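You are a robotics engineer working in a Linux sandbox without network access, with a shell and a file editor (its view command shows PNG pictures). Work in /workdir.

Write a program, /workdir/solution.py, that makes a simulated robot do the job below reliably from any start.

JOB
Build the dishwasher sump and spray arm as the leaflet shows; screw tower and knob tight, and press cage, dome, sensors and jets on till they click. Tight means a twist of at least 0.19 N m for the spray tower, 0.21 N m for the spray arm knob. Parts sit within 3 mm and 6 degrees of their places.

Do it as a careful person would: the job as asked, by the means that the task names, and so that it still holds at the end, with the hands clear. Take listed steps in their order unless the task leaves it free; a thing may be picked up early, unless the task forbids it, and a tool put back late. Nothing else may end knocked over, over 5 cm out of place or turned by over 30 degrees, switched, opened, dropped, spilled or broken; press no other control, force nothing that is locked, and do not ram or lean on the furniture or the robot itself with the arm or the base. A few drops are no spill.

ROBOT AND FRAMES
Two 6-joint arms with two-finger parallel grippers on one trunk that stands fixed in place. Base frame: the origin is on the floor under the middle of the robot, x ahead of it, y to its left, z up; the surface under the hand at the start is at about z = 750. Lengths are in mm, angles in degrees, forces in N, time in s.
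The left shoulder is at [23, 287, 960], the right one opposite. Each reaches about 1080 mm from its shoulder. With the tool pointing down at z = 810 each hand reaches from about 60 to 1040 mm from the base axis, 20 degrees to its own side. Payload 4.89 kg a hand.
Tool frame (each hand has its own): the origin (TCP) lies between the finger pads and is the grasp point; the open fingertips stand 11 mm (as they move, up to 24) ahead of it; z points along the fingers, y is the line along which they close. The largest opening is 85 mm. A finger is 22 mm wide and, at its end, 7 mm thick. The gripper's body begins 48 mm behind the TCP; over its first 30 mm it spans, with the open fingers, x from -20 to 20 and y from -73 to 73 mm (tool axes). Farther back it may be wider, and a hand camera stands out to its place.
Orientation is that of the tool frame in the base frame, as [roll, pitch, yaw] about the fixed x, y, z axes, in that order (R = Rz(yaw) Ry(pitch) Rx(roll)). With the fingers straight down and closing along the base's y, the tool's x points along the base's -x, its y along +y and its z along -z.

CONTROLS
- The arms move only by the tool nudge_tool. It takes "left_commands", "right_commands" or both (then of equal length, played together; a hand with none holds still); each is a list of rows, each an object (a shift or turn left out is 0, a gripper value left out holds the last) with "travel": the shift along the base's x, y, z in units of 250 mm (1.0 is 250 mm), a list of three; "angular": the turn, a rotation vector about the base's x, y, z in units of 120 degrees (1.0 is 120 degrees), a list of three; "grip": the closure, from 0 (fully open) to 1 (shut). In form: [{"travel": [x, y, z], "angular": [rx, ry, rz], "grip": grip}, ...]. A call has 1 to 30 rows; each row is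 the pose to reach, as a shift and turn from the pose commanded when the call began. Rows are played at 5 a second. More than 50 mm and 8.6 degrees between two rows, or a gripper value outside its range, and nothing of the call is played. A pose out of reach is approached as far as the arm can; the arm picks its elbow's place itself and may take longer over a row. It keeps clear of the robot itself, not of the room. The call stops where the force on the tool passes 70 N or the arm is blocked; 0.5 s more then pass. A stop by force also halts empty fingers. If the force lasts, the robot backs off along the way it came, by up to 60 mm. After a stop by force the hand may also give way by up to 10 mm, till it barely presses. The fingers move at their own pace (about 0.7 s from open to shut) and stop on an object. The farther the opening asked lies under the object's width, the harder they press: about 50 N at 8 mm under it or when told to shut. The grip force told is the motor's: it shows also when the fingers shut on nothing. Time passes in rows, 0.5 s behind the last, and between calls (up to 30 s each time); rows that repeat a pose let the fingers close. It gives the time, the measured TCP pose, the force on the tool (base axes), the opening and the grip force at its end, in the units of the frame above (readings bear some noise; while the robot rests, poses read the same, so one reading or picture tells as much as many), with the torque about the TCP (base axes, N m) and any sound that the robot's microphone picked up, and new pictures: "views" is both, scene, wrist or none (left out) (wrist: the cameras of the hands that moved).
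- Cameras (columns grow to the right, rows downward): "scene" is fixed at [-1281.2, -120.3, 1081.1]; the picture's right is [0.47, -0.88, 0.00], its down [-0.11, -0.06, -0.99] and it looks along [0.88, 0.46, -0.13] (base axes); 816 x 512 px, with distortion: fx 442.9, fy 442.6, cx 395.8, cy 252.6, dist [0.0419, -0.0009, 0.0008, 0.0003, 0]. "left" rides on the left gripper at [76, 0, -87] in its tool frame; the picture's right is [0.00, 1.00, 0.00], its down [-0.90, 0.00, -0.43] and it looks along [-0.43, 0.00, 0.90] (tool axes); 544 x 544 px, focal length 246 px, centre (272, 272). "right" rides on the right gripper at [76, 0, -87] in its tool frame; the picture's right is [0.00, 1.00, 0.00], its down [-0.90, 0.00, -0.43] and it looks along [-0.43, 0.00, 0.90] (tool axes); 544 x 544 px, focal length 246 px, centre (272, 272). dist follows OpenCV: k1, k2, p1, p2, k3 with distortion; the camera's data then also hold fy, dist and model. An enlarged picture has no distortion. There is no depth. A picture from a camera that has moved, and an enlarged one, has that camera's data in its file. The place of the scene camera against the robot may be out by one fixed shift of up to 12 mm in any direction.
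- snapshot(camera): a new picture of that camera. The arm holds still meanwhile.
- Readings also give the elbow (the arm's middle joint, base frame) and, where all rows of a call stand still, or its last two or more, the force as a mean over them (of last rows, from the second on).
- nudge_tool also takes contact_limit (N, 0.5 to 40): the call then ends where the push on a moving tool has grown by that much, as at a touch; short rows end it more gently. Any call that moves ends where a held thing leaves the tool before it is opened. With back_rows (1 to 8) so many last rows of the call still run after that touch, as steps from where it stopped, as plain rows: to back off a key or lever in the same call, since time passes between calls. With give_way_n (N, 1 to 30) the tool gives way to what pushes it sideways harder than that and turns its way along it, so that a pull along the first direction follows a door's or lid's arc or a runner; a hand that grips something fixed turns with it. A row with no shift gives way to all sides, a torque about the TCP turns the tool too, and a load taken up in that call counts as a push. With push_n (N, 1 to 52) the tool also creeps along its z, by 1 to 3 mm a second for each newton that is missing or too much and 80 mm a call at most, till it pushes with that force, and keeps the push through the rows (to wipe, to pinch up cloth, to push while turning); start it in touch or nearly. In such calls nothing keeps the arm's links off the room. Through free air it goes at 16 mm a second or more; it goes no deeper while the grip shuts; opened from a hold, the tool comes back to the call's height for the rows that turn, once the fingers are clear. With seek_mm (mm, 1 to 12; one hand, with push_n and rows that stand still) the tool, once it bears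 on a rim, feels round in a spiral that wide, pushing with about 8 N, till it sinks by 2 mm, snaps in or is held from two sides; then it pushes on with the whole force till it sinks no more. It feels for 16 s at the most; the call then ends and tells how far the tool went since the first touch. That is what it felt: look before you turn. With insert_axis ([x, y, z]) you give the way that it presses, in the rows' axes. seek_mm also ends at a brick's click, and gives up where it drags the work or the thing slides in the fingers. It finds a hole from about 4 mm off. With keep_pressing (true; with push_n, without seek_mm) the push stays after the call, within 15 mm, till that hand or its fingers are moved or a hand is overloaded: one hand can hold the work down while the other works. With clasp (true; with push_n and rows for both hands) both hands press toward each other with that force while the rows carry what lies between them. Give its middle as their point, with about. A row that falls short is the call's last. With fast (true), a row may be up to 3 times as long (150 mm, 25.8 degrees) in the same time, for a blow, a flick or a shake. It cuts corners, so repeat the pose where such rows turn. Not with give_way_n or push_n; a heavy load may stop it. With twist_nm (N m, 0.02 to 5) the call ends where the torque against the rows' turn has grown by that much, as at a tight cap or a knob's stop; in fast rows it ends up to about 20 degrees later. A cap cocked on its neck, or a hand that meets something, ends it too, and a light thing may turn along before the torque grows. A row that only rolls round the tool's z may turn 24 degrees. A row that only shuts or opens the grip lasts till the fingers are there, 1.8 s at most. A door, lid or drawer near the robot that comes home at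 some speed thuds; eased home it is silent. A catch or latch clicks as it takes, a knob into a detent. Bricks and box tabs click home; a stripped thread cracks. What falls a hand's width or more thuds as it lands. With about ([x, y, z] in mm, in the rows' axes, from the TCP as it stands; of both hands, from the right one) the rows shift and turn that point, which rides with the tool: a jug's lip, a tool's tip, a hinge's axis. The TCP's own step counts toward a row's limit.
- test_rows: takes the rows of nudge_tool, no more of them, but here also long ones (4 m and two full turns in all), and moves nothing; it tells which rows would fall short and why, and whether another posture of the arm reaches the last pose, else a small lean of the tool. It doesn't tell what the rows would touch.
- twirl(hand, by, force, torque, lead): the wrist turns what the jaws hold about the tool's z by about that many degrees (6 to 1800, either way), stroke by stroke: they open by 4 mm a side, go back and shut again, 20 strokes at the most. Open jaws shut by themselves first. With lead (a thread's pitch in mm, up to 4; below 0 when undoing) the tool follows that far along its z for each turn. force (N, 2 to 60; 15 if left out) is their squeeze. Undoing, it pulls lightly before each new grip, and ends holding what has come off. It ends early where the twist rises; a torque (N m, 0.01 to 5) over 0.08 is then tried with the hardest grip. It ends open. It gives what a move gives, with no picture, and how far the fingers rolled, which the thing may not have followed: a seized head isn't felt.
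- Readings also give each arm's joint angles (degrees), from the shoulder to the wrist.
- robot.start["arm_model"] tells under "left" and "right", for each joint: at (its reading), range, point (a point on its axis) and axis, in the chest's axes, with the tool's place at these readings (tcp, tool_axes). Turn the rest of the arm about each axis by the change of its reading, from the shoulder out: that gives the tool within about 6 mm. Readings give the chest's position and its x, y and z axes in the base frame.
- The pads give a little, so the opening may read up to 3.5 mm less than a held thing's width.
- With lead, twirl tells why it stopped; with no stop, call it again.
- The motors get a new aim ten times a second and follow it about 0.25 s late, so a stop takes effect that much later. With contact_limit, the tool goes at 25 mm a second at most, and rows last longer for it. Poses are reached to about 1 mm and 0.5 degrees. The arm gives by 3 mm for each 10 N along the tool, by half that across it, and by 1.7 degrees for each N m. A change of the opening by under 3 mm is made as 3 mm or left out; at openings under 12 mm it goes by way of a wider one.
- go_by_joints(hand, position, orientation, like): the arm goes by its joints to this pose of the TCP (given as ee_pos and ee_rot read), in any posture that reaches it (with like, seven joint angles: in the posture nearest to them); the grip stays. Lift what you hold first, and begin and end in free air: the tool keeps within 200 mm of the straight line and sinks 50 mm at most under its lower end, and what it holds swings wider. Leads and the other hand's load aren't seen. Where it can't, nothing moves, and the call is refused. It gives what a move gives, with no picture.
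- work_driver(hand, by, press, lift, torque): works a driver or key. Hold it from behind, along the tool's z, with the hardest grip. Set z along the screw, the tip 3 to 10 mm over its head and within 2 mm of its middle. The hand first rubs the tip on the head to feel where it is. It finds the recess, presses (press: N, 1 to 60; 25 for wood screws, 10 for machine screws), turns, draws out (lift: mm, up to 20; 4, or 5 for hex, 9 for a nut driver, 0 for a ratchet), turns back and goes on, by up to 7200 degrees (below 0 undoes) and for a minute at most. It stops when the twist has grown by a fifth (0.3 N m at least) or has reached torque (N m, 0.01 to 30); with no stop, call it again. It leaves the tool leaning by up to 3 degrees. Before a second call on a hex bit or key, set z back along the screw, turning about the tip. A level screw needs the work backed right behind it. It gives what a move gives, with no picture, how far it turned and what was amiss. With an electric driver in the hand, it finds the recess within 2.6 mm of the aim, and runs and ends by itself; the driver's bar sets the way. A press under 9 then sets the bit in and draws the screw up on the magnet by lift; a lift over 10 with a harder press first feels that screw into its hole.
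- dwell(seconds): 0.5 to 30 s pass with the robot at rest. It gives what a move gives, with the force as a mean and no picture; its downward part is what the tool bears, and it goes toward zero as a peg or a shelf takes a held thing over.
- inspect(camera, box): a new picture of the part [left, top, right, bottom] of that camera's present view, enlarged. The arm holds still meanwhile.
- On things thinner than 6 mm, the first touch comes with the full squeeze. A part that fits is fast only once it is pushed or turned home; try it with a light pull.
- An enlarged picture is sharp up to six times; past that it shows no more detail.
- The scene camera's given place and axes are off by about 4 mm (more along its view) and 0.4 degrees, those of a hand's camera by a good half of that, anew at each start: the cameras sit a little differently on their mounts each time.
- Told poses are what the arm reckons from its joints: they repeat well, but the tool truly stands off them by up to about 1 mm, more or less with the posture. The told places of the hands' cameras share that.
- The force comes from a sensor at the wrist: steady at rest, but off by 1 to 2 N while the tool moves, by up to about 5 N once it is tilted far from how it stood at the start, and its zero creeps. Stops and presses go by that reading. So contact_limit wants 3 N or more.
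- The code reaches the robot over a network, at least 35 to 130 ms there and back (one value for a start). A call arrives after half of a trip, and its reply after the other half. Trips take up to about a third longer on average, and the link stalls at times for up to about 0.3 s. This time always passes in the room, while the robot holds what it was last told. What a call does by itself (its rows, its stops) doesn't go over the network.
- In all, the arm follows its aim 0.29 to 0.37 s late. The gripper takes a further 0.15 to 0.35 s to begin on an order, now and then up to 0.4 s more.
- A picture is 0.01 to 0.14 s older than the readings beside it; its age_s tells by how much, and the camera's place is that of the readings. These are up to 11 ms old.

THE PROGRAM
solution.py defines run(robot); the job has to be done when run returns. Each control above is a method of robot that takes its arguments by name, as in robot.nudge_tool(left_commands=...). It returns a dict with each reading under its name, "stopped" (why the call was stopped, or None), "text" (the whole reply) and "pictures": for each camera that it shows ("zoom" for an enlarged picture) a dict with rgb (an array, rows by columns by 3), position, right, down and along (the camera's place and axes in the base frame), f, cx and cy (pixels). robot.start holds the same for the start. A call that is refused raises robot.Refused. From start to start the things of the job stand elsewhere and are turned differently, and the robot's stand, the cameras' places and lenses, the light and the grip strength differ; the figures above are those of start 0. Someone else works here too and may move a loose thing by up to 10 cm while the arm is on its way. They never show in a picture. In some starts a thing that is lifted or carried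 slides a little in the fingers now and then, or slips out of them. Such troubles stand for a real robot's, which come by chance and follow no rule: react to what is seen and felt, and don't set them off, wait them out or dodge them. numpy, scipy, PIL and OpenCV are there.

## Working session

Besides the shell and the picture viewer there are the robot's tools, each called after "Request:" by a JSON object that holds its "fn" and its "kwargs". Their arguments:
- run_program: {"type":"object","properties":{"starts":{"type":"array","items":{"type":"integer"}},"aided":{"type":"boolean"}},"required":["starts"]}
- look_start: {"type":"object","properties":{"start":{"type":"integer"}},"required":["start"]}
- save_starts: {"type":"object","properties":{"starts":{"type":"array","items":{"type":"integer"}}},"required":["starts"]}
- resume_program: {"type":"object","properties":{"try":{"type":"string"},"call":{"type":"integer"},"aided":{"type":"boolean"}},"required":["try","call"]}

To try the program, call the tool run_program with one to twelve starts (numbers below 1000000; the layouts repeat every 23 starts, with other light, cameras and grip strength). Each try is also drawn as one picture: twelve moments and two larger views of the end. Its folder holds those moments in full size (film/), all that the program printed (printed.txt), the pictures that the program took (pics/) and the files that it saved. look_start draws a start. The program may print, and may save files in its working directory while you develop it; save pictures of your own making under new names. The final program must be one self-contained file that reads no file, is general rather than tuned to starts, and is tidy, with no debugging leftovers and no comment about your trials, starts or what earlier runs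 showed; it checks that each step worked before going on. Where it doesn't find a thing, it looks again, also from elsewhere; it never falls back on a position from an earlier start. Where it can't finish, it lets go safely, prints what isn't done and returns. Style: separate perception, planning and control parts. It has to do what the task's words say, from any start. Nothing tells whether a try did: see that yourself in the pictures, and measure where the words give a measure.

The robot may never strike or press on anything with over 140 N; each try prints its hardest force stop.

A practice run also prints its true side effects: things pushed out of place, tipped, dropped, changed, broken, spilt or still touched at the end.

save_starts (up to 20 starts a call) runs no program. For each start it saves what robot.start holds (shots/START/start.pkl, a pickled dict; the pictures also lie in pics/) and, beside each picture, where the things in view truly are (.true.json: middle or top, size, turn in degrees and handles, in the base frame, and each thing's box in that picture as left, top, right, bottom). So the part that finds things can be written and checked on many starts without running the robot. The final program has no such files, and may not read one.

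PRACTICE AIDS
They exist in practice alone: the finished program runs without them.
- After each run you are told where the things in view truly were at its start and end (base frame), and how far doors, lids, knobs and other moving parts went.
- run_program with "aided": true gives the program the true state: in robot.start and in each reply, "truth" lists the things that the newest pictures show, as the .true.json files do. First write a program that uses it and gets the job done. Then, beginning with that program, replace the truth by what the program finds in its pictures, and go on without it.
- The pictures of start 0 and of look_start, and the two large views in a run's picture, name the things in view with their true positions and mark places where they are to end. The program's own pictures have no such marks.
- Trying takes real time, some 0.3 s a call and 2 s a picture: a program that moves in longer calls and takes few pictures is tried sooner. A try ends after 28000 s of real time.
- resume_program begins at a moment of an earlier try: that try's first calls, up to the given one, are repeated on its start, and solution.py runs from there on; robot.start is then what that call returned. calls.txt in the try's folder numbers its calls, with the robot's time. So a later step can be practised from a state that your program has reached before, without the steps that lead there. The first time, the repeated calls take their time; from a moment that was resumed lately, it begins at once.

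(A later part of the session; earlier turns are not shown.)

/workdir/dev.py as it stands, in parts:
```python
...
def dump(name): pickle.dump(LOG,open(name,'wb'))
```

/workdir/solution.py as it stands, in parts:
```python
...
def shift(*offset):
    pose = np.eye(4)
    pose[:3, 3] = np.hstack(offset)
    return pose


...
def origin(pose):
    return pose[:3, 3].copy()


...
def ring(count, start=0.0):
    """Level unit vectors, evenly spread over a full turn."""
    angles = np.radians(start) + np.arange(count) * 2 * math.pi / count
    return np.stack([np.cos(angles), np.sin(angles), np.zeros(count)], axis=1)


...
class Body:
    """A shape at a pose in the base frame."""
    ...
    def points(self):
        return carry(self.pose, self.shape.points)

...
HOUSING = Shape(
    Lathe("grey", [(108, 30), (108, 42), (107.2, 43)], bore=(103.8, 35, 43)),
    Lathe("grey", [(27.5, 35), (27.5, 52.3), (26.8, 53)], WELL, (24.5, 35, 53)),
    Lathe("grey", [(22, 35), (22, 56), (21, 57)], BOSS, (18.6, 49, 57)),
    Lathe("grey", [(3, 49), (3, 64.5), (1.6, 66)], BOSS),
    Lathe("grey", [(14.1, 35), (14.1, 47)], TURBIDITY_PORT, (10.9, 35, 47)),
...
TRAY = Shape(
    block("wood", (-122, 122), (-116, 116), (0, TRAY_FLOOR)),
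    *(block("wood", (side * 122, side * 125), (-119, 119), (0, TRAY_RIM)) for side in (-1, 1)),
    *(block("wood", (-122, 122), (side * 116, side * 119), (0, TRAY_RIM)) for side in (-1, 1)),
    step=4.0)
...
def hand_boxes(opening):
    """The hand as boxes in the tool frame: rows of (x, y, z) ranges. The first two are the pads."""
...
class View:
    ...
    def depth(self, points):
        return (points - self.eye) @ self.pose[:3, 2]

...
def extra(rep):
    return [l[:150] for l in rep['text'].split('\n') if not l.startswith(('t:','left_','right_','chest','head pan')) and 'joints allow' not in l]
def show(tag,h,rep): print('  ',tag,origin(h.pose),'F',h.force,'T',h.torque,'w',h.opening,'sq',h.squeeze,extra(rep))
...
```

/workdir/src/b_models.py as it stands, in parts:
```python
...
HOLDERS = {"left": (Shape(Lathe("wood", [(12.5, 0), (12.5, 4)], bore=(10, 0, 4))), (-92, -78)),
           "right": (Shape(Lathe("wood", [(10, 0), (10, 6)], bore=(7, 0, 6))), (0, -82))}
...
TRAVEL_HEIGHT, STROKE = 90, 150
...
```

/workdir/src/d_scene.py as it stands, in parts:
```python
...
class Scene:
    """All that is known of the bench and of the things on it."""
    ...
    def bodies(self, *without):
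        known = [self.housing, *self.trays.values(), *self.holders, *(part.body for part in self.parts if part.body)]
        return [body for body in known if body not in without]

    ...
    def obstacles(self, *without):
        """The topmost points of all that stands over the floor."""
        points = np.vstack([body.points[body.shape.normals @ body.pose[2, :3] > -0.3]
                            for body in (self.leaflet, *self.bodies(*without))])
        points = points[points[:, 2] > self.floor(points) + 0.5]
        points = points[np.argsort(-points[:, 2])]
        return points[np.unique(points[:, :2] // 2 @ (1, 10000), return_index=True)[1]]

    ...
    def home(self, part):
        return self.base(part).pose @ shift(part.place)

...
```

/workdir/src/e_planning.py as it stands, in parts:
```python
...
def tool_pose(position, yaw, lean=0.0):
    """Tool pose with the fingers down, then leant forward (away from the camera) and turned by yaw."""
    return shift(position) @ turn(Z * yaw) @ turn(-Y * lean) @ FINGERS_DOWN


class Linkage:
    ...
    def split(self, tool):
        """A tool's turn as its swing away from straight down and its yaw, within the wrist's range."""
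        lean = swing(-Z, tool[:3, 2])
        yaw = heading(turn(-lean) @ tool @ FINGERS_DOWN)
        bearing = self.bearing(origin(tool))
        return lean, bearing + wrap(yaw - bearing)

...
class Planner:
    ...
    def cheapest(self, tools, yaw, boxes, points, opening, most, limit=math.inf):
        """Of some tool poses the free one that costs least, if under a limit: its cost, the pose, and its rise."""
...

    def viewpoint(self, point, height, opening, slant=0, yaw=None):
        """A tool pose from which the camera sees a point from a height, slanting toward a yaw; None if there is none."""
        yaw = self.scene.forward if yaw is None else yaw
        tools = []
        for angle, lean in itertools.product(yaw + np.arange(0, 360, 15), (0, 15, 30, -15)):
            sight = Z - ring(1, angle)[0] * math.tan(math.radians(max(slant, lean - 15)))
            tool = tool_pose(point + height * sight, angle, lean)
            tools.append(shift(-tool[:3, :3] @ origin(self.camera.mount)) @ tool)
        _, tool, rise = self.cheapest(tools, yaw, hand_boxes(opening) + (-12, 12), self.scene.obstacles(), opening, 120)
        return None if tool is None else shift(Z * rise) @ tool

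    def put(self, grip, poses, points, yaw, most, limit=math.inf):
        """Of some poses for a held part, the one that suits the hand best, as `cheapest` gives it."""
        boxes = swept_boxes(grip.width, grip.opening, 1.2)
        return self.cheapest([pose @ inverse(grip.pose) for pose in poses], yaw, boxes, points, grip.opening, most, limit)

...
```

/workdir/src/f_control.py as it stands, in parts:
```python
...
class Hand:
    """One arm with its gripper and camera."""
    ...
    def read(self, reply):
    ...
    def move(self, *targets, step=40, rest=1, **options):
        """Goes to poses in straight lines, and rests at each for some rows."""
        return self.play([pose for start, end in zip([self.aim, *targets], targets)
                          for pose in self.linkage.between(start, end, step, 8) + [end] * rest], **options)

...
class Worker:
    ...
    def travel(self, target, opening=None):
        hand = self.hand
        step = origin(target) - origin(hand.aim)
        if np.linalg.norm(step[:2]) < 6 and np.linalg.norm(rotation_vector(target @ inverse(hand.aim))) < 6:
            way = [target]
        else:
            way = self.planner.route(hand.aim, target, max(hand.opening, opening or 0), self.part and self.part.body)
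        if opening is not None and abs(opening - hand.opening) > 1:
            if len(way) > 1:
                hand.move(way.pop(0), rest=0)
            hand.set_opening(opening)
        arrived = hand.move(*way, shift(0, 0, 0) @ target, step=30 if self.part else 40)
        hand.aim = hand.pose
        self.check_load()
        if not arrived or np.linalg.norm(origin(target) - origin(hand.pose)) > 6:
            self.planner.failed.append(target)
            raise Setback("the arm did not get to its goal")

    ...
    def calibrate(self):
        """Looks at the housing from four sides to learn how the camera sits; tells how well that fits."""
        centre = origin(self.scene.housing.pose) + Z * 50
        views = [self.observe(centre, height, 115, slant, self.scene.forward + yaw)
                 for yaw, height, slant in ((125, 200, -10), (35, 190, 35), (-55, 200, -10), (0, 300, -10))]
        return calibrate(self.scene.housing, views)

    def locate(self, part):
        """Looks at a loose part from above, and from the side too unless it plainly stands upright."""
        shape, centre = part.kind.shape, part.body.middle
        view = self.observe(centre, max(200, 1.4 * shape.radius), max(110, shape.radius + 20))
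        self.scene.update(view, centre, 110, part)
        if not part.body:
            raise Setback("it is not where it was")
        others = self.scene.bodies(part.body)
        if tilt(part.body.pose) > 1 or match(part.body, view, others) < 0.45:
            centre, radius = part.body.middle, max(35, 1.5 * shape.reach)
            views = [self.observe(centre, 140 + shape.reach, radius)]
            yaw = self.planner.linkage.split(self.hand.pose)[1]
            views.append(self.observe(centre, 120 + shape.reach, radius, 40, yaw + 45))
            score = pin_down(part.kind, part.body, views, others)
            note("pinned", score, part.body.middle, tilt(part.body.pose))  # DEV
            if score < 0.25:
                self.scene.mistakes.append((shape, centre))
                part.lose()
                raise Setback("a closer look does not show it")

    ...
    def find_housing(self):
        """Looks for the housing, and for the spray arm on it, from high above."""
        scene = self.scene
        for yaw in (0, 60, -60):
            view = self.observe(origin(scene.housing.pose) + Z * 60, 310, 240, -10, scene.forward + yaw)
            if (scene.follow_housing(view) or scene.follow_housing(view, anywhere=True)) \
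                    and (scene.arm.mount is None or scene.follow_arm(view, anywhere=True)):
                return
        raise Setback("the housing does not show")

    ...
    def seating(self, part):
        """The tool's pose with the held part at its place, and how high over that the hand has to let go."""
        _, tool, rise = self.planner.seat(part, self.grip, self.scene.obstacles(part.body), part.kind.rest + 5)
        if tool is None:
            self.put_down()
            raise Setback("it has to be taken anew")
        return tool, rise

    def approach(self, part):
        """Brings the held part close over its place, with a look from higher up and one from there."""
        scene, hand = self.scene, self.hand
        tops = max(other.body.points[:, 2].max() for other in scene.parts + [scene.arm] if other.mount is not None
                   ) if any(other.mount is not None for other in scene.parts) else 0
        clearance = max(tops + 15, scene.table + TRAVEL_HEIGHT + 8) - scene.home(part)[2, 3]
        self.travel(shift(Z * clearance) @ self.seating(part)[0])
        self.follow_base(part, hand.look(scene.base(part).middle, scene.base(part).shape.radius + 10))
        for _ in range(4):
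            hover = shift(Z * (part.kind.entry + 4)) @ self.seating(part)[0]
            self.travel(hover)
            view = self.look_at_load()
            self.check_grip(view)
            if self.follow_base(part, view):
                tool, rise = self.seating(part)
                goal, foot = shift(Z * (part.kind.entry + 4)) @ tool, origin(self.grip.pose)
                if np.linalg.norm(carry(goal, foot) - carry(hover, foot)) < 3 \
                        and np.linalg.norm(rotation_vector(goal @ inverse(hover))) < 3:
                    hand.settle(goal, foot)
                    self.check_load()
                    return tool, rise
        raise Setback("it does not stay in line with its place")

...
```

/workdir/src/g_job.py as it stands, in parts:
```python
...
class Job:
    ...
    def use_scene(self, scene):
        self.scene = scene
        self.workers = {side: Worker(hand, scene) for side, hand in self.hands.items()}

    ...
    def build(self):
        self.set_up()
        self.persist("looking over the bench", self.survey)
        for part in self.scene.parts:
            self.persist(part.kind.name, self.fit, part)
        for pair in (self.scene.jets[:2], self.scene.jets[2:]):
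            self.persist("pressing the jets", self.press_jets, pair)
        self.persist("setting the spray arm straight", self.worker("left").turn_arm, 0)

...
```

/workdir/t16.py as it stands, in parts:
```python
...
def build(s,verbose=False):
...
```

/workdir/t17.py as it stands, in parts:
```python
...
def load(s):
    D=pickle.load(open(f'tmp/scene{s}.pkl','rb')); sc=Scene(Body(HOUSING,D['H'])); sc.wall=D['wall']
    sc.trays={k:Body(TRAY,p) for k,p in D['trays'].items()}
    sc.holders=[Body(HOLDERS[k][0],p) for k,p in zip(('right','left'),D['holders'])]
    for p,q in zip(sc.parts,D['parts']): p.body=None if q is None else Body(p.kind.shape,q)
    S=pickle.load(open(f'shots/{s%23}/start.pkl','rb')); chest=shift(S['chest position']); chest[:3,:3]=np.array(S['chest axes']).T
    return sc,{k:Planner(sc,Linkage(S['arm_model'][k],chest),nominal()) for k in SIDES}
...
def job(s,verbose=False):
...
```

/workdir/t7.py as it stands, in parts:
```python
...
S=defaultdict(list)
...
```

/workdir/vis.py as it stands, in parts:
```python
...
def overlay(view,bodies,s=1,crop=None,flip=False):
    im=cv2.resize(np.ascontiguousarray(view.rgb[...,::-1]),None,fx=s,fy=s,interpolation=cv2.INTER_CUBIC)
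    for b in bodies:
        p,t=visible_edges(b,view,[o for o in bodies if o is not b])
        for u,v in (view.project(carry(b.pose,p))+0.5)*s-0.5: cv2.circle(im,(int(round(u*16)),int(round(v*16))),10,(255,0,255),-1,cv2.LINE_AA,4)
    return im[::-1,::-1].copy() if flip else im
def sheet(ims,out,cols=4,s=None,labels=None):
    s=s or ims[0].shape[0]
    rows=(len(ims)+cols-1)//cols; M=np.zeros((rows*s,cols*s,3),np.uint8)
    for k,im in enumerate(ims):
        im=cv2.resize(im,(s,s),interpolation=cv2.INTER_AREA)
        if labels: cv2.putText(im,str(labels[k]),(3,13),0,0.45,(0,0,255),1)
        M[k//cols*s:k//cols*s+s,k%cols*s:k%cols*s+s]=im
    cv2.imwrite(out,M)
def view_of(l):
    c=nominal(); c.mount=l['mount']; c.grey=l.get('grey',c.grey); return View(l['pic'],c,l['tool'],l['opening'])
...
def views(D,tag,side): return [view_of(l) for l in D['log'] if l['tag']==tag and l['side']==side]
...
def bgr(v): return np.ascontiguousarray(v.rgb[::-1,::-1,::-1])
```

```bash
cd /workdir; export OMP_NUM_THREADS=1 OPENBLAS_NUM_THREADS=1; python3 - <<'EOF'
p='/workdir/src/e_planning.py'; t=open(p).read()
old=t[t.index('    def viewpoint('):t.index('    def put(')]
new='''    def sighting(self, point, height, yaw, slant, lean):
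        """The tool pose with the camera at a height over a point, and set back from it by a slant."""
        tool = tool_pose(point + height * (Z - ring(1, yaw)[0] * math.tan(math.radians(slant))), yaw, lean)
        return shift(-tool[:3, :3] @ origin(self.camera.mount)) @ tool

    def viewpoint(self, point, height, opening, slant=0, yaw=None):
        """A free tool pose that is as near to such a sighting as can be; None if there is none."""
        yaw = self.scene.forward if yaw is None else yaw
        tools = [self.sighting(point, height, angle, slant + extra, max(0, slant - 20) + extra)
                 for angle in yaw + np.arange(0, 360, 15) for extra in ((0, -15, 15, -30) if slant <= 20 else (0, 10))]
        _, tool, rise = self.cheapest(tools, yaw, hand_boxes(opening) + (-12, 12), self.scene.obstacles(), opening, 120)
        return None if tool is None else shift(Z * rise) @ tool

'''
t=t.replace(old,new); open(p,'w').write(t)
p='/workdir/src/f_control.py'; t=open(p).read()
old=t[t.index("        centre = origin(self.scene.housing.pose) + Z * 50"):t.index("        return calibrate(self.scene.housing, views)")]
new='''        centre, views = origin(self.scene.housing.pose) + Z * 50, []
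        for height, yaw, slant, lean in ((200, 125, 0, -10), (190, 35, 35, 15), (200, -55, 0, -10), (300, 0, -10, 0)):
            self.travel(self.planner.sighting(centre, height, self.scene.forward + yaw, slant, lean))
            views.append(self.hand.look(centre, 115))
'''
t=t.replace(old,new)
t=t.replace("hand.move(*way, shift(0, 0, 0) @ target, step","hand.move(*way, target, step")
old=t[t.index("        tops = max(other.body"):t.index("        self.travel(shift(Z * clearance) @ self.seating(part)[0])")]
new='''        tops = [other.body.points[:, 2].max() + 15 for other in scene.parts if other.mount is not None]
        clearance = max([scene.table + TRAVEL_HEIGHT + 8, *tops]) - scene.home(part)[2, 3]
'''
t=t.replace(old,new)
t=t.replace("310, 240, -10, scene.forward + yaw","310, 240, 5, scene.forward + yaw").replace("radius, 40, yaw + 45","radius, 35, yaw + 45")
open(p,'w').write(t)
EOF
cat > dev_log.py <<'EOF'
import pickle, time, os
np.set_printoptions(precision=1, suppress=True, linewidth=250)
DEV = dict(job=None, calls=0, pending=None, n=0, t=0)
def _fmt(x):
    if isinstance(x, (float, np.floating)): return f'{x:.2f}'
    if isinstance(x, (tuple, list)): return '(' + ' '.join(map(_fmt, x)) + ')'
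    return str(x)
def note(*things): print(f'  [{DEV["calls"]} p{DEV["n"]}]', *map(_fmt, things))
def _state(job):
    sc = job.scene
    return dict(H=sc.housing.pose, frame=sc.frame, wall=sc.wall, trays={k: b.pose for k, b in sc.trays.items()},
        holders=[(k, b.pose) for k, b in zip(sc.trays, sc.holders)], busy=set(job.busy),
        parts=[(p.state, p.body and p.body.pose, p.mount, p.turned) for p in sc.parts],
        cams={k: (h.camera.mount, h.camera.grey, h.aim) for k, h in job.hands.items()},
        held={k: (w.part and sc.parts.index(w.part), w.grip and vars(w.grip), w.seen) for k, w in job.workers.items()})
def _restore(job, S):
    job.use_scene(Scene(Body(HOUSING, S['frame']))); sc = job.scene; sc.housing.pose = S['H']; sc.wall = S['wall']; job.busy = S['busy']
    sc.trays = {k: Body(TRAY, p) for k, p in S['trays'].items()}; sc.holders = [Body(HOLDERS[k][0], p) for k, p in S['holders']]
    for p, (st, pose, mount, turned) in zip(sc.parts, S['parts']):
        p.state, p.body, p.mount, p.turned = st, None if pose is None else Body(p.kind.shape, pose), mount, turned
    for k, (m, g, aim) in S['cams'].items(): h = job.hands[k]; h.camera.mount, h.camera.grey, h.aim = m, g, aim
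def _flush():
    if DEV['pending'] is None: return
    v, side = DEV['pending']; DEV['pending'] = None; job = DEV['job']
    if not job.scene: return
    with open('views.pkl', 'ab') as f:
        pickle.dump(dict(n=DEV['n'], call=DEV['calls'], side=side, tool=v.tool, opening=v.opening, mount=v.camera.mount, grey=v.camera.grey, state=_state(job),
            pic=dict(jpg=cv2.imencode('.jpg', v.rgb[..., ::-1], [1, 95])[1], f=v.focal, cx=v.centre[0] + .5, cy=v.centre[1] + .5)), f)
class _Robot:
    def __init__(s, r): s.r = r; s.start = r.start; s.Refused = r.Refused
    def __getattr__(s, name):
        def call(**k):
            _flush(); DEV['calls'] += 1; rep = getattr(s.r, name)(**k)
            if name != 'inspect':
                DEV['t'] = rep.get('t', 0)
                for l in rep['text'].split('\n'):
                    if not l.startswith(('t:', 'left_', 'right_', 'chest', 'head pan')) and 'joints allow' not in l and 'as much as was asked' not in l and 'amount asked' not in l and l.strip(): note('>>', l[:230])
            return rep
        return call
_look = Hand.look
def look(self, *a):
    v = _look(self, *a); DEV['n'] += 1; DEV['pending'] = (v, self.side); return v
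Hand.look = look
_init = Job.__init__
def init(self, robot): DEV['job'] = self; _init(self, robot)
Job.__init__ = init
_persist = Job.persist
def persist(self, what, step, *a):
    if RESUME and (what == 'looking over the bench' or (a and isinstance(a[0], Part) and (a[0].state == 'done' or a[0].state == 'seated' and a[0].kind.fit == 'jet')) or (a and isinstance(a[0], list) and a[0][0].state == 'done')): return
    print(f'== {what} call {DEV["calls"]} t {DEV["t"]} cpu {time.process_time():.0f}')
    pickle.dump(_state(self), open(f'state{DEV["calls"]}.pkl', 'wb'))
    return _persist(self, what, step, *a)
Job.persist = persist
_set_up = Job.set_up
def set_up(self):
    if not RESUME: return _set_up(self)
    DEV['calls'] = RESUME[1]; _restore(self, pickle.load(open(f'/workdir/runs/{RESUME[0]}/state{RESUME[1]}.pkl', 'rb')))
Job.set_up = set_up
_run = run
def run(robot):
    try: _run(_Robot(robot))
    finally: _flush(); print('calls', DEV['calls'], 't', DEV['t'], 'cpu', round(time.process_time()))
EOF
cat > build.py <<'EOF'
"""build.py [dev [TRY CALL]] -> solution.py"""
import sys,glob
dev=len(sys.argv)>1
out=[]
for f in sorted(glob.glob('/workdir/src/[a-z]_*.py')):
    t=''.join(l for l in open(f) if '# DEV' not in l or (dev and l.lstrip().startswith('note('))).strip('\n')
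    out.append(t)
if dev: out.append(f"RESUME = {(sys.argv[2],int(sys.argv[3])) if len(sys.argv)>3 else None}\n"+open('/workdir/dev_log.py').read())
open('/workdir/solution.py','w').write('\n\n\n'.join(out).rstrip('\n')+'\n')
EOF
cat > show.py <<'EOF'
"""show.py RUN n1 n2 ... : overlays of logged views -> tmp/o.png"""
from vis import *
from d_scene import *
import sys,glob
def load_views(run):
    f=open(glob.glob(f'/workdir/runs/{run}*/views.pkl')[0],'rb'); V={}
    while True:
        try: l=pickle.load(f)
        except EOFError: return V
        V[l['n']]=l
def scene_of(S):
    sc=Scene(Body(HOUSING,S['frame'])); sc.housing.pose=S['H']; sc.wall=S['wall']
    sc.trays={k:Body(TRAY,p) for k,p in S['trays'].items()}; sc.holders=[Body(HOLDERS[k][0],p) for k,p in S['holders']]
    for p,(st,pose,mount,turned) in zip(sc.parts,S['parts']): p.state,p.body,p.mount=st,None if pose is None else Body(p.kind.shape,pose),mount
    return sc
def get(l):
    l['pic']['rgb']=cv2.imdecode(l['pic']['jpg'],1)[...,::-1].copy(); return view_of(l),scene_of(l['state'])
if __name__=='__main__':
    V=load_views(sys.argv[1]); ims=[]; args=[a for a in sys.argv[2:] if a[0]!='-']; ns=[]
    for a in args: ns+=list(range(int(a.split(':')[0]),int(a.split(':')[-1])+1))
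    ns=[n for n in ns if n in V]
    for n in ns:
        v,sc=get(V[n]); ims.append(bgr(v) if '-r' in sys.argv else overlay(v,[b for b in sc.bodies() if v.depth(b.middle)>20],1,flip=True))
    sheet(ims,'tmp/o.png',min(len(ims),3 if len(ims)<=6 else 4),500 if len(ims)<=6 else 380,ns)
EOF
python3 build.py dev && python3 -c "import solution" && python3 -m pyflakes solution.py 2>/dev/null; python3 t16.py > tmp/t16.out 2>&1; cat tmp/t16.out
```

```text
Still running in the background as job /tmp/bash_jobs.1000/a345873bfa8d (pid 4146).
```

Request:
{"fn": "run_program", "kwargs": {"starts": [2], "aided": true}}

```text
start 2: the program ran to its end; ended at 1148 s after 647 calls; force stops 0; side effects: none; picture: runs/020_start2/film.png
truly, at the start (base frame, mm): sump housing middle [600.0, 57.0, 784.0], turned -138.0 degrees; check ball middle [902.0, 283.0, 767.0], turned 74.0 degrees; overfill float middle [716.0, 272.0, 768.0], turned -75.0 degrees; sump screen middle [840.0, 187.0, 765.0], turned -45.0 degrees; diverter disc middle [320.0, -136.0, 769.0], turned -135.0 degrees; fine filter middle [481.0, -184.0, 775.0], turned -135.0 degrees; coarse filter middle [423.0, -242.0, 782.0], turned -135.0 degrees; arm bearing ring middle [457.0, -95.0, 762.0], turned -135.0 degrees; lower spray arm middle [722.0, -77.0, 761.0], turned -134.0 degrees; ball cage middle [768.0, 312.0, 770.0], turned -135.0 degrees; float dome middle [682.0, 226.0, 775.0], turned -135.0 degrees; turbidity sensor middle [430.0, -20.0, 773.0], turned -135.0 degrees; heat sensor middle [373.0, -76.0, 770.0], turned -135.0 degrees; spray tower middle [539.0, -126.0, 797.0], turned -135.0 degrees; spray arm knob middle [372.0, -191.0, 766.0], turned -20.0 degrees; blue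 spray jet middle [731.0, 348.0, 757.0], turned -56.0 degrees
truly, at the end (base frame, mm): sump housing middle [600.0, 57.0, 784.0], turned -138.0 degrees; check ball middle [677.0, 71.0, 803.0], turned 78.0 degrees; overfill float middle [637.0, 120.0, 807.0], turned -76.0 degrees; sump screen middle [587.0, 70.0, 793.0], turned -137.0 degrees; fine filter middle [562.0, 98.0, 803.0], turned -135.0 degrees; coarse filter middle [563.0, 98.0, 814.0], turned 42.0 degrees; arm bearing ring middle [465.0, -129.0, 762.0], turned -134.0 degrees; lower spray arm middle [722.0, -77.0, 761.0], turned -134.0 degrees; ball cage middle [677.0, 73.0, 806.0], turned -135.0 degrees; float dome middle [637.0, 120.0, 808.0], turned -166.0 degrees; turbidity sensor middle [576.0, -19.0, 804.0], turned -138.0 degrees; heat sensor middle [533.0, 23.0, 800.0], turned -137.0 degrees; spray tower middle [614.0, 40.0, 839.0], turned 96.0 degrees; spray arm knob middle [372.0, -191.0, 766.0], turned -20.0 degrees; blue spray jet middle [731.0, 348.0, 757.0], turned -56.0 degrees; blue spray jet middle [796.0, 273.0, 765.0], turned 1.0 degrees
] in hand 0.79 0.21 [-2.9  0.   3.7] [-0.  -4.1  0. ]
  [586 p162] housing 0.00 [-0.1 -0.2  0. ] -137.64
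  [588 p163] housing 0.74 [-0.1 -0.2  0. ] -137.77
  [590 p164] in hand 0.80 0.20 [-3.   0.   3.8] [ 0.  -4.2 -0. ]
  [590 p164] housing 0.00 [-0.   0.2  0. ] -137.75
  [592 p165] housing 0.73 [-0.1  0.1  0. ] -137.84
  [594 p166] in hand 0.79 0.24 [-2.8  0.   3.7] [-0.  -3.7  0. ]
  [594 p166] housing 0.00 [-0.1 -0.1  0. ] -137.74
  [596 p167] housing 0.74 [0.1 0.1 0. ] -137.75
  [598 p168] in hand 0.79 0.23 [-2.9  0.   3.7] [-0.  -3.9  0. ]
  [598 p168] housing 0.00 [-0.1  0.1  0. ] -137.76
  [600 p169] housing 0.74 [ 0.  -0.1  0. ] -137.76
bearing ring: it does not stay in line with its place; looking again
  [603 p170] housing 0.71 [-0.2  0.   0. ] -137.72
  [605 p171] in hand 0.79 0.23 [-2.9  0.   3.7] [-0.  -3.8  0. ]
  [605 p171] housing 0.00 [ 0.1 -0.2  0. ] -137.77
  [607 p172] housing 0.74 [-0.   0.1  0. ] -137.73
  [609 p173] in hand 0.80 0.23 [-2.9  0.   3.7] [-0.  -3.9  0. ]
  [609 p173] housing 0.00 [0.1 0.1 0. ] -137.77
  [611 p174] housing 0.73 [0.  0.2 0. ] -137.80
  [613 p175] in hand 0.79 0.23 [-2.9  0.   3.7] [-0.  -3.9  0. ]
  [613 p175] housing 0.00 [ 0.1 -0.2  0. ] -137.75
  [615 p176] housing 0.72 [0.1 0.2 0. ] -137.76
  [617 p177] in hand 0.80 0.22 [-2.9  0.   3.7] [-0. -4.  0.]
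  [617 p177] housing 0.00 [ 0.  -0.5  0. ] -137.71
  [619 p178] housing 0.73 [-0.4 -0.5  0. ] -137.80
bearing ring: it does not stay in line with its place; looking again
  [622 p179] housing 0.70 [ 0.5 -0.2  0. ] -137.75
  [624 p180] in hand 0.80 0.31 [-2.6  0.   3.4] [-0.  -2.7  0. ]
  [624 p180] housing 0.00 [-0.1  0.1  0. ] -137.73
  [626 p181] housing 0.73 [0.  0.1 0. ] -137.77
  [628 p182] in hand 0.80 0.24 [-2.8  0.1  3.7] [-0.  -3.6  0. ]
  [628 p182] housing 0.00 [-0.   0.2  0. ] -137.77
  [630 p183] housing 0.73 [0.4 0.2 0. ] -137.80
  [632 p184] in hand 0.80 0.25 [-2.8  0.   3.7] [-0.  -3.6  0. ]
  [632 p184] housing 0.00 [-0.6 -0.1  0. ] -137.75
  [634 p185] housing 0.73 [-0.3  0.1  0. ] -137.78
  [636 p186] in hand 0.80 0.23 [-2.9  0.   3.7] [-0.  -3.8  0. ]
  [636 p186] housing 0.00 [-0.4 -0.3  0. ] -137.75
  [638 p187] housing 0.73 [-0.2 -0.3  0. ] -137.79
bearing ring: it does not stay in line with its place; looking again
Stopped: bearing ring went wrong 10 times.
  [643 p188] in hand 0.68 0.07 [-3.6  0.1  4.6] [-0.  -6.5  0. ]
Not done: bearing ring, spray arm, knob, orange jet, orange jet, blue jet, blue jet.
calls 647 t 1148.4 cpu 98
```

```bash
cd /workdir; cat tmp/t16.out; grep -v "found\|tighten" runs/020_start2/printed.txt | head -165 | cut -c1-150; grep tighten runs/020_start2/printed.txt
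```

```text
92 t5 32 7 bad [('heat sensor', 'missing')] low [('spray arm', 0.59, 0)]
93 t5 36 7 bad [('cage', 622.1, 0), ('heat sensor', 'missing'), ('knob', 624.7, 0)] low [('spray arm', 0.56, 0), ('orange jet', 0.54, 0), ('knob', 0.54, 0)]
94 t6 38 0 bad [] low [('spray arm', 0.62, 0), ('heat sensor', 0.5, 0)]
95 t5 33 39 bad [('fine filter', 400.6, 114)] low [('spray arm', 0.62, 0), ('heat sensor', 0.2, 105)]
96 t6 37 6 bad [('heat sensor', 'missing')] low [('spray arm', 0.6, 0)]
97 t6 35 6 bad [] low [('spray arm', 0.61, 0), ('orange jet', 0.46, 0), ('heat sensor', 0.39, 90)]
98 t5 35 6 bad [('heat sensor', 3.4, 92), ('coarse filter', 4.3, 0), ('spray arm', 3.2, 0)] low [('spray arm', 0.58, 0), ('tower', 0.54, 0), ('fine filter', 0.54, 0), ('heat sensor', 0.34, 92)]
99 t6 36 7 bad [] low [('spray arm', 0.61, 0), ('heat sensor', 0.22, 92)]
100 t5 35 6 bad [] low [('spray arm', 0.58, 0), ('heat sensor', 0.23, 106)]
101 t6 35 0 bad [] low [('spray arm', 0.6, 0), ('heat sensor', 0.5, 0)]
102 t6 34 6 bad [('heat sensor', 'missing')] low [('spray arm', 0.62, 0)]
103 t6 32 21 bad [] low [('spray arm', 0.51, 0), ('tower', 0.48, 111), ('heat sensor', 0.32, 89)]
104 t6 35 6 bad [('heat sensor', 3.1, 94)] low [('spray arm', 0.64, 0), ('heat sensor', 0.16, 94)]
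105 t5 36 6 bad [] low [('spray arm', 0.62, 0), ('heat sensor', 0.32, 91)]
106 t5 36 42 bad [('fine filter', 679.6, 111)] low [('spray arm', 0.65, 0), ('heat sensor', 0.31, 114)]
107 t5 36 6 bad [] low [('spray arm', 0.6, 0), ('heat sensor', 0.33, 89)]
108 t5 35 6 bad [] low [('spray arm', 0.6, 0), ('tower', 0.53, 0), ('heat sensor', 0.32, 92)]
109 t5 34 6 bad [('heat sensor', 4.9, 114)] low [('spray arm', 0.56, 0), ('tower', 0.49, 0), ('heat sensor', 0.24, 114)]
110 t5 34 6 bad [] low [('spray arm', 0.63, 0), ('tower', 0.55, 0), ('heat sensor', 0.34, 91)]
111 t5 36 6 bad [] low [('spray arm', 0.61, 0), ('heat sensor', 0.29, 91)]
112 t5 38 6 bad [] low [('spray arm', 0.61, 0), ('heat sensor', 0.51, 124)]
113 t5 34 5 bad [] low [('spray arm', 0.62, 0), ('tower', 0.55, 0), ('heat sensor', 0.23, 87)]
114 t5 35 0 bad [] low [('spray arm', 0.61, 0), ('tower', 0.54, 0), ('heat sensor', 0.48, 0)]
== calibrating the camera call 0 t 0 cpu 2
  [12 p4] calibrated left 0.71 [599.6  57.  750.7] [ 75.5  -4.  -88.7]
== calibrating the camera call 12 t 26.8 cpu 3
  [25 p8] calibrated right 0.72 [599.5  56.9 750.2] [ 76.2   0.3 -84.9]
== looking over the bench call 25 t 56.2 cpu 3
== float call 33 t 78.1 cpu 47
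  [35 p12] grip float 0.00 (38 -47.59 0.00 [ 0.   0.  25.4])
  [39 p13] home in 0.85 [0.1 0.2 0. ] -0.00
  [46 p14] home in 0.76 [-0.1  0.1  0. ] -0.00
  [47 p14] gripped 25.50 26 [0.5 0.1 0.1]
  [48 p15] in hand 0.71 0.35 [-1.   0.   0.7] [ 0.  -0.6 -0. ]
  [51 p16] housing 0.71 [0.1 0.1 0. ] -137.65
  [53 p17] in hand 0.78 0.02 [-1.1  0.   0.8] [ 0.  -0.7 -0. ]
  [53 p17] housing 0.68 [ 0.  -0.1  0. ] -137.73
  [59 p17] inserted 1.10 0 [ 0.1 -0.5  0.4]
  [62 p18] housing 0.69 [ 0.5 -0.2  0. ] -137.76
  [62 p18] seated 0.86 [ 0.2 -0.1  0. ] 0.00
== ball call 62 t 147.3 cpu 48
  [64 p19] grip ball 10.18 (31 27.41 15.00 [ 7.   0.  29.3])
  [69 p20] home in 0.58 [-0.2 -0.4  0. ] -0.00
  [76 p21] home in 0.54 [0.  0.1 0. ] -0.00
  [77 p21] gripped 18.70 19 [-0.  -0.2  0.1]
  [78 p22] in hand 0.52 2.46 [-9.5  0.1 11.6] [ -0.  -23.3   0. ]
  [82 p23] housing 0.69 [-0.7  0.5  0. ] -137.70
  [84 p24] in hand 0.54 0.24 [-0.2  0.1 -0.4] [ 0.  -2.6 -0. ]
  [84 p24] housing 0.67 [ 0.2 -0.4  0. ] -137.81
  [90 p24] inserted -0.93 0 [ 0.4 -0.4  0.2]
  [93 p25] housing 0.62 [0.2 0.  0. ] -137.79
  [93 p25] seated 0.66 [1.5 0.3 0. ] 0.00
== dome call 93 t 191.9 cpu 50
  [95 p26] grip dome 0.20 (49 -47.59 0.00 [ 0.  -0.  25.2])
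  [99 p27] home in 0.82 [-0.1  0.5  0. ] -0.00
  [106 p28] home in 0.74 [-0.7  0.   0. ] -0.00
  [107 p28] gripped 36.70 37 [ 0.7 -0.5  0.1]
  [108 p29] in hand 0.82 0.44 [-1.5 -0.   0.7] [-0.1 -1.4  0. ]
  [111 p30] housing 0.70 [-0.4  0.   0. ] -138.02
  [113 p31] in hand 0.83 0.04 [-1.5 -0.   0.8] [-0.2 -1.3  0. ]
  [113 p31] housing 0.64 [0.2 0.  0. ] -137.92
  [115 p31] inserted 6.10 0 [0.7 0.3 0.4]
  [116 p31] >> the left tool went since the first touch: [-1.2, 1.4, -4.0]
  [116 p31] >> stopped in row 2 (left hand): it sank and bears again, or is held from two sides; the commanded pose is now the measured one
  [116 p31] sought 2.20 [-1.   1.   7.4]
  [121 p32] housing 0.59 [-0.1  0.3  0. ] -137.28
  [121 p32] seated 0.83 [-0.4  0.4  0. ] 0.00
  [126 p32] >> heard: snap
  [126 p32] pressed 25 -0.23 [-4.3  1.7 19.8] 1
== cage call 127 t 251.1 cpu 52
  [129 p33] grip cage 0.04 (44 -47.59 0.00 [-0.   0.  26.1])
  [133 p34] home in 0.82 [ 0.3 -0.1  0. ] -0.00
  [136 p35] home in 0.79 [-0.2  0.1  0. ] -0.00
  [137 p35] gripped 31.90 32 [ 0.8 -0.4 -0. ]
  [138 p36] in hand 0.81 0.08 [ 0.  -0.1  0. ] [ 0.   0.2 -0. ]
  [141 p37] housing 0.69 [-0.2 -0.1  0. ] -137.55
  [143 p38] in hand 0.86 0.11 [ 0.1 -0.   0.2] [0.  0.5 0. ]
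  [143 p38] housing 0.66 [ 0.3 -0.5  0. ] -137.56
  [149 p38] inserted 2.50 0.21 [0.9 0.1 0.7]
  [152 p39] housing 0.79 [0.  0.2 0. ] -137.75
  [152 p39] seated 0.84 [-0.2 -0.   0. ] -0.00
  [156 p39] pressed 25 0.77 [-2.9  2.1 20.2] 0
  [157 p39] >> heard: snap
  [157 p39] pressed 40 -0.23 [-8.2  5.6 37.1] 1
== heat sensor call 158 t 299.9 cpu 53
  [166 p42] pinned 0.33 [373.  -76.1 772.2] 1.23
  [166 p42] grip heat sensor 0.02 (30 -47.59 0.00 [ 0.  -0.  35.1])
  [170 p43] home in 0.39 [ 0.2 -0.1  0. ] -1.05
  [173 p44] home in 0.33 [-0.2  0.1  0. ] -0.68
  [174 p44] gripped 18.00 18 [ 0.1 -0.2  0.9]
  [175 p45] in hand 0.33 0.19 [ 0.9 -0.  -0.8] [-0.   1.4  0.3]
  [178 p46] housing 0.75 [-0.1  0.2  0. ] -137.70
  [180 p47] in hand 0.58 0.24 [-0.3  0.   0.2] [-0.   0.4  0.3]
  [180 p47] housing 0.69 [-0.1  0.1  0. ] -137.39
  [182 p47] inserted 1.41 0 [0.1 0.2 1.4]
  [185 p48] housing 0.72 [-0.3 -0.3  0. ] -137.46
  [185 p48] seated 0.62 [ 0.  -0.1  0. ] 3.35
  [190 p48] >> heard: snap
  [190 p48] pressed 25 -0.05 [-3.  -1.3 20.1] 1
== turbidity sensor call 191 t 358.2 cpu 55
  [193 p49] grip turbidity sensor 0.02 (40 -47.59 0.00 [ 0.   0.  34.6])
  [197 p50] home in -0.00 [0.1 0.2 0. ] -0.06
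turbidity sensor: it has moved; looking again
  [200 p51] gone turbidity sensor
  [200 p51] grip turbidity sensor 0.01 (40 -47.59 0.00 [ 0.   0.  34.6])
  [202 p52] home in 0.63 [ 0.  -0.1  0. ] 0.53
  [205 p53] home in 0.56 [-0.1  0.2  0. ] 0.16
  [206 p53] gripped 27.90 28 [0.6 0.2 1. ]
  [207 p54] in hand 0.59 0.16 [-0.8  0.1  1.2] [-0.1 -0.   0.4]
  [210 p55] housing 0.77 [0.2 0.  0. ] -137.65
  [212 p56] in hand 0.71 0.06 [-0.8  0.   1.3] [-0.   0.2  0.6]
  [212 p56] housing 0.62 [0.4 0.  0. ] -137.75
  [214 p56] inserted 2.10 0 [0.  0.  1.1]
  [217 p57] housing 0.65 [-0.1  0.   0. ] -137.56
  [217 p57] seated 0.72 [0.1 0.2 0. ] -0.98
  [221 p57] pressed 25 0.47 [-3.1 -2.2 21. ] 0
  [222 p57] >> heard: snap
  [222 p57] pressed 40 -0.23 [-7.6 -5.1 37. ] 1
== screen call 223 t 409.2 cpu 59
  [226 p57] >> left hand out of reach, approached as far as the arm can: row 19 (row 19: joint 3 at its end (1 is at the shoulder); short by 24.0 mm a
screen: the arm did not get to its goal; looking again
  [230 p58] grip screen 0.71 (52 44.94 0.00 [ 2.   0.  25.4])
  [234 p59] home in 0.80 [ 0.  -0.4  0. ] -0.01
  [241 p60] home in 0.77 [-0.   0.1  0. ] 0.03
  [242 p60] gripped 40.00 40 [ 0.6 -0.6 -0.3]
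  [243 p61] in hand 0.86 0.34 [ 0.  -0.  -0.7] [-0.   0.2  0.1]
  [247 p62] housing 0.62 [-0.  0.  0.] -137.54
  [249 p63] in hand 0.69 0.15 [-0.   0.1 -0.6] [-0.3  0.3 -0.1]
  [249 p63] housing 0.69 [0.  0.1 0. ] -137.51
  [255 p63] inserted 0.70 0 [-0.3  0.6  0.8]
  [258 p64] housing 0.70 [ 0.1 -0.3  0. ] -137.63
  [258 p64] seated 0.54 [-0.2  0.3  0. ] 0.00
== diverter disc call 258 t 467.1 cpu 61
  [262 p65] grip diverter disc 1.12 (26 -47.59 0.00 [-0.  -0.  33.6])
  [266 p66] home in 0.68 [-0.3 -0.   0. ] -0.58
  [273 p67] home in 0.54 [-0.1  0.1  0. ] -0.32
  [274 p67] gripped 14.10 14 [ 0.4 -0.5  0. ]
  [275 p68] in hand 0.44 0.05 [-0.   0.   0.1] [-0.1  0.2  0. ]
  [279 p69] housing 0.73 [-0.2 -0.1  0. ] -137.64
  [281 p70] in hand 0.57 0.02 [ 0.1  0.  -0.1] [-0.1  0.2 -0. ]
  [281 p70] housing 0.65 [0.2 0.2 0. ] -137.68
  [287 p70] inserted 14.10 0 [-0.4  0.5  0.1]
  [288 p70] >> the right tool went since the first touch: [-0.9, -1.2, 0.1]
  [288 p70] >> stopped in row 2 (right hand): it sank and bears again, or is held from two sides; the commanded pose is now the measured one
  [288 p70] sought 0.70 [-1.  -1.4  6.8]
  [293 p71] housing 0.70 [-0.3 -0.5  0. ] -137.76
  [293 p71] seated 0.76 [0.3 0.  0. ] 0.81
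== tower call 293 t 523.1 cpu 64
  [295 p72] grip tower 0.00 (42 -47.59 0.00 [ 0.   0.  49.4])
  [299 p73] home in 0.58 [-0.2  0.4  0. ] -0.00
  [302 p74] home in 0.58 [-0.1  0.   0. ] -0.00
  [303 p74] gripped 29.90 30 [ 0.6 -0.1  0.7]
  [304 p75] in hand 0.66 0.19 [0.1 0.  0.5] [-0.1  0.6 -0. ]
  [308 p76] housing 0.66 [0.1 0.4 0. ] -137.73
  [310 p77] in hand 0.64 0.28 [-0.3  0.2  0.2] [-0.2 -0.  -0. ]
  [310 p77] housing 0.61 [ 0.1 -0.4  0. ] -137.91
  [316 p77] inserted 7.50 0 [ 0.8 -0.2  0.2]
  [318 p77] stroke 300.40 True 0.04 [ 1.1 -0.6  3.7] -2.00
  [321 p78] housing 0.78 [-0.1 -0.1  0. ] -137.85
  [321 p78] seated 0.52 [-0.7 -0.3  0. ] 0.00
  [336 p78] stroke 600.00 True 0.04 [ 0.5 -0.3  3.8] -1.87
  [347 p78] stroke 900.50 True 0.04 [-0.1  0.4  3.4] -1.54
  [356 p78] stroke 1058.20 False 0.01 [ 0.5 -0.4  0.7] -0.50
== fine filter call 378 t 692.7 cpu 66
  [381 p79] grip fine filter 1.33 (60 -47.59 0.00 [-0.   0.  39.7])
  [385 p80] home in 0.51 [-0.2 -0.5  0. ] -0.00
  [392 p81] home in 0.33 [-0.3  0.1  0. ] -0.00
  [393 p81] gripped 48.00 48 [ 0.2 -0.4  0.9]
  [394 p82] in hand 0.51 3.20 [-9.8 -0.   6.3] [ -0.1 -11.1   0. ]
  [397 p83] housing 0.73 [-0.1  0.9  0. ] -137.61
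  [399 p84] in hand 0.50 1.70 [ 4.6  0.2 -2.3] [-0.   7.3 -0. ]
  [399 p84] housing 0.70 [ 0.1 -0.5  0. ] -137.97
  [401 p85] in hand 0.57 0.22 [ 0.6  0.2 -0.6] [-0.2  0.3 -0. ]
  [401 p85] housing 0.69 [-0.1 -0.3  0. ] -137.90
  [403 p85] inserted 12.92 0 [ 0.5 -0.6  1.4]
  [404 p85] >> the right tool went since the first touch: [1.2, -2.2, -16.0]
  [404 p85] >> stopped in row 2 (right hand): it sank and bears again, or is held from two sides; the commanded pose is now the measured one
  [404 p85] sought -3.28 [ 1.  -2.4  7.8]
  [409 p86] housing 0.62 [-0.  0.  0.] -138.03
  [409 p86] seated 0.40 [-0.7  0.1  0. ] 0.00
  [413 p86] pressed 25 -0.94 [-2.9 -0.9 20. ] 0
  [414 p86] pressed 40 -0.84 [-6.3 -3.6 37.2] 0
  [415 p86] >> stopped in row 5 (right hand): the held thing left the tool; the commanded pose is now the measured one
== coarse filter call 415 t 757.3 cpu 68
  [417 p87] grip coarse filter 1.18 (20 -134.93 0.00 [-0.   0.  60.9])
  [421 p88] home in 0.63 [0.2 0.2 0. ] 0.12
  [424 p89] home in 0.58 [-0.  -0.1  0. ] -0.31
  [425 p89] gripped 7.90 8 [ 0.5 -0.1  0.5]
  [367 p78] tighten 2 0.16 [-1.4 -1.3  9. ]
  [368 p78] tighten 4 0.19 [-1.5 -1.9  8.6]
  [369 p78] tighten 6 0.21 [-1.3 -1.7  8.8]
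  [370 p78] tighten 8 0.23 [-1.4 -1.5  8.6]
  [371 p78] tighten 10 0.27 [-1.2 -2.   8.5]
  [372 p78] tighten 12 0.28 [-0.9 -1.6  6.7]
  [373 p78] tighten 14 0.31 [-0.9 -1.3  6.6]
  [374 p78] tighten 16 0.33 [-0.7 -1.5  6.7]
  [375 p78] tighten 18 0.34 [-0.9 -2.   6.8]
```

```bash
cd /workdir; export OMP_NUM_THREADS=1 OPENBLAS_NUM_THREADS=1; grep -A22 "== bearing" runs/020_start2/printed.txt | cut -c1-110; grep -B8 "== bearing" runs/020_start2/printed.txt | cut -c1-110;  python3 show.py 020 14 28 31 44 81 84 88 94 97
```

```text
== bearing ring call 437 t 795.9 cpu 70
  [439 p94] grip bearing ring 1.10 (42 -47.59 0.00 [-0.   0.  25.1])
  [443 p95] home in 0.70 [-0.2  0.2  0. ] 0.00
  [446 p96] home in 0.56 [-0.2  0.1  0. ] 0.00
  [447 p96] gripped 29.90 30 [ 0.4 -0.1  0.8]
  [448 p97] in hand 0.62 0.63 [-3.8  0.1  4.9] [-0.  -6.7 -0. ]
  [451 p98] housing 0.72 [-0.2  0.1  0. ] -137.75
  [453 p99] in hand 0.79 0.22 [-2.9  0.1  3.7] [-0.  -3.9  0. ]
  [453 p99] housing 0.00 [-0. -0.  0.] -137.78
  [455 p100] housing 0.73 [0.1 0.1 0. ] -137.79
  [457 p101] in hand 0.79 0.24 [-2.9  0.1  3.7] [-0.  -3.7  0. ]
  [457 p101] housing 0.00 [-0.  -0.2  0. ] -137.77
  [459 p102] housing 0.73 [0.  0.1 0. ] -137.81
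  [461 p103] in hand 0.80 0.33 [-2.4  0.1  3.2] [-0.  -2.5  0. ]
  [461 p103] housing 0.00 [-0.2 -0.4  0. ] -137.77
  [463 p104] housing 0.74 [-0.  -0.2  0. ] -137.80
  [465 p105] in hand 0.79 0.33 [-2.5  0.   3.2] [-0.  -2.5  0. ]
  [465 p105] housing 0.00 [-0.1  0.   0. ] -137.78
  [467 p106] housing 0.73 [-0.3 -0.   0. ] -137.80
bearing ring: it does not stay in line with its place; looking again
  [470 p107] housing 0.69 [0.1 0.2 0. ] -137.73
  [472 p108] in hand 0.80 0.21 [-2.9  0.   3.7] [-0.  -4.1  0. ]
  [472 p108] housing 0.00 [0.3 0.  0. ] -137.78
  [425 p89] gripped 7.90 8 [ 0.5 -0.1  0.5]
  [426 p90] in hand 0.66 0.35 [-0.9 -0.1  0.1] [ 0.1 -1.1  0.1]
  [430 p91] housing 0.74 [-0.1  0.2  0. ] -137.67
  [432 p92] in hand 0.65 0.05 [-0.7 -0.  -0.1] [ 0.1 -1.   0.1]
  [432 p92] housing 0.61 [0.2 0.1 0. ] -137.72
  [434 p92] inserted -0.10 0 [ 0.  -0.5  3.4]
  [437 p93] housing 0.69 [ 0.2 -0.   0. ] -137.84
  [437 p93] seated 0.62 [0.  0.1 0. ] 0.01
== bearing ring call 437 t 795.9 cpu 70
```

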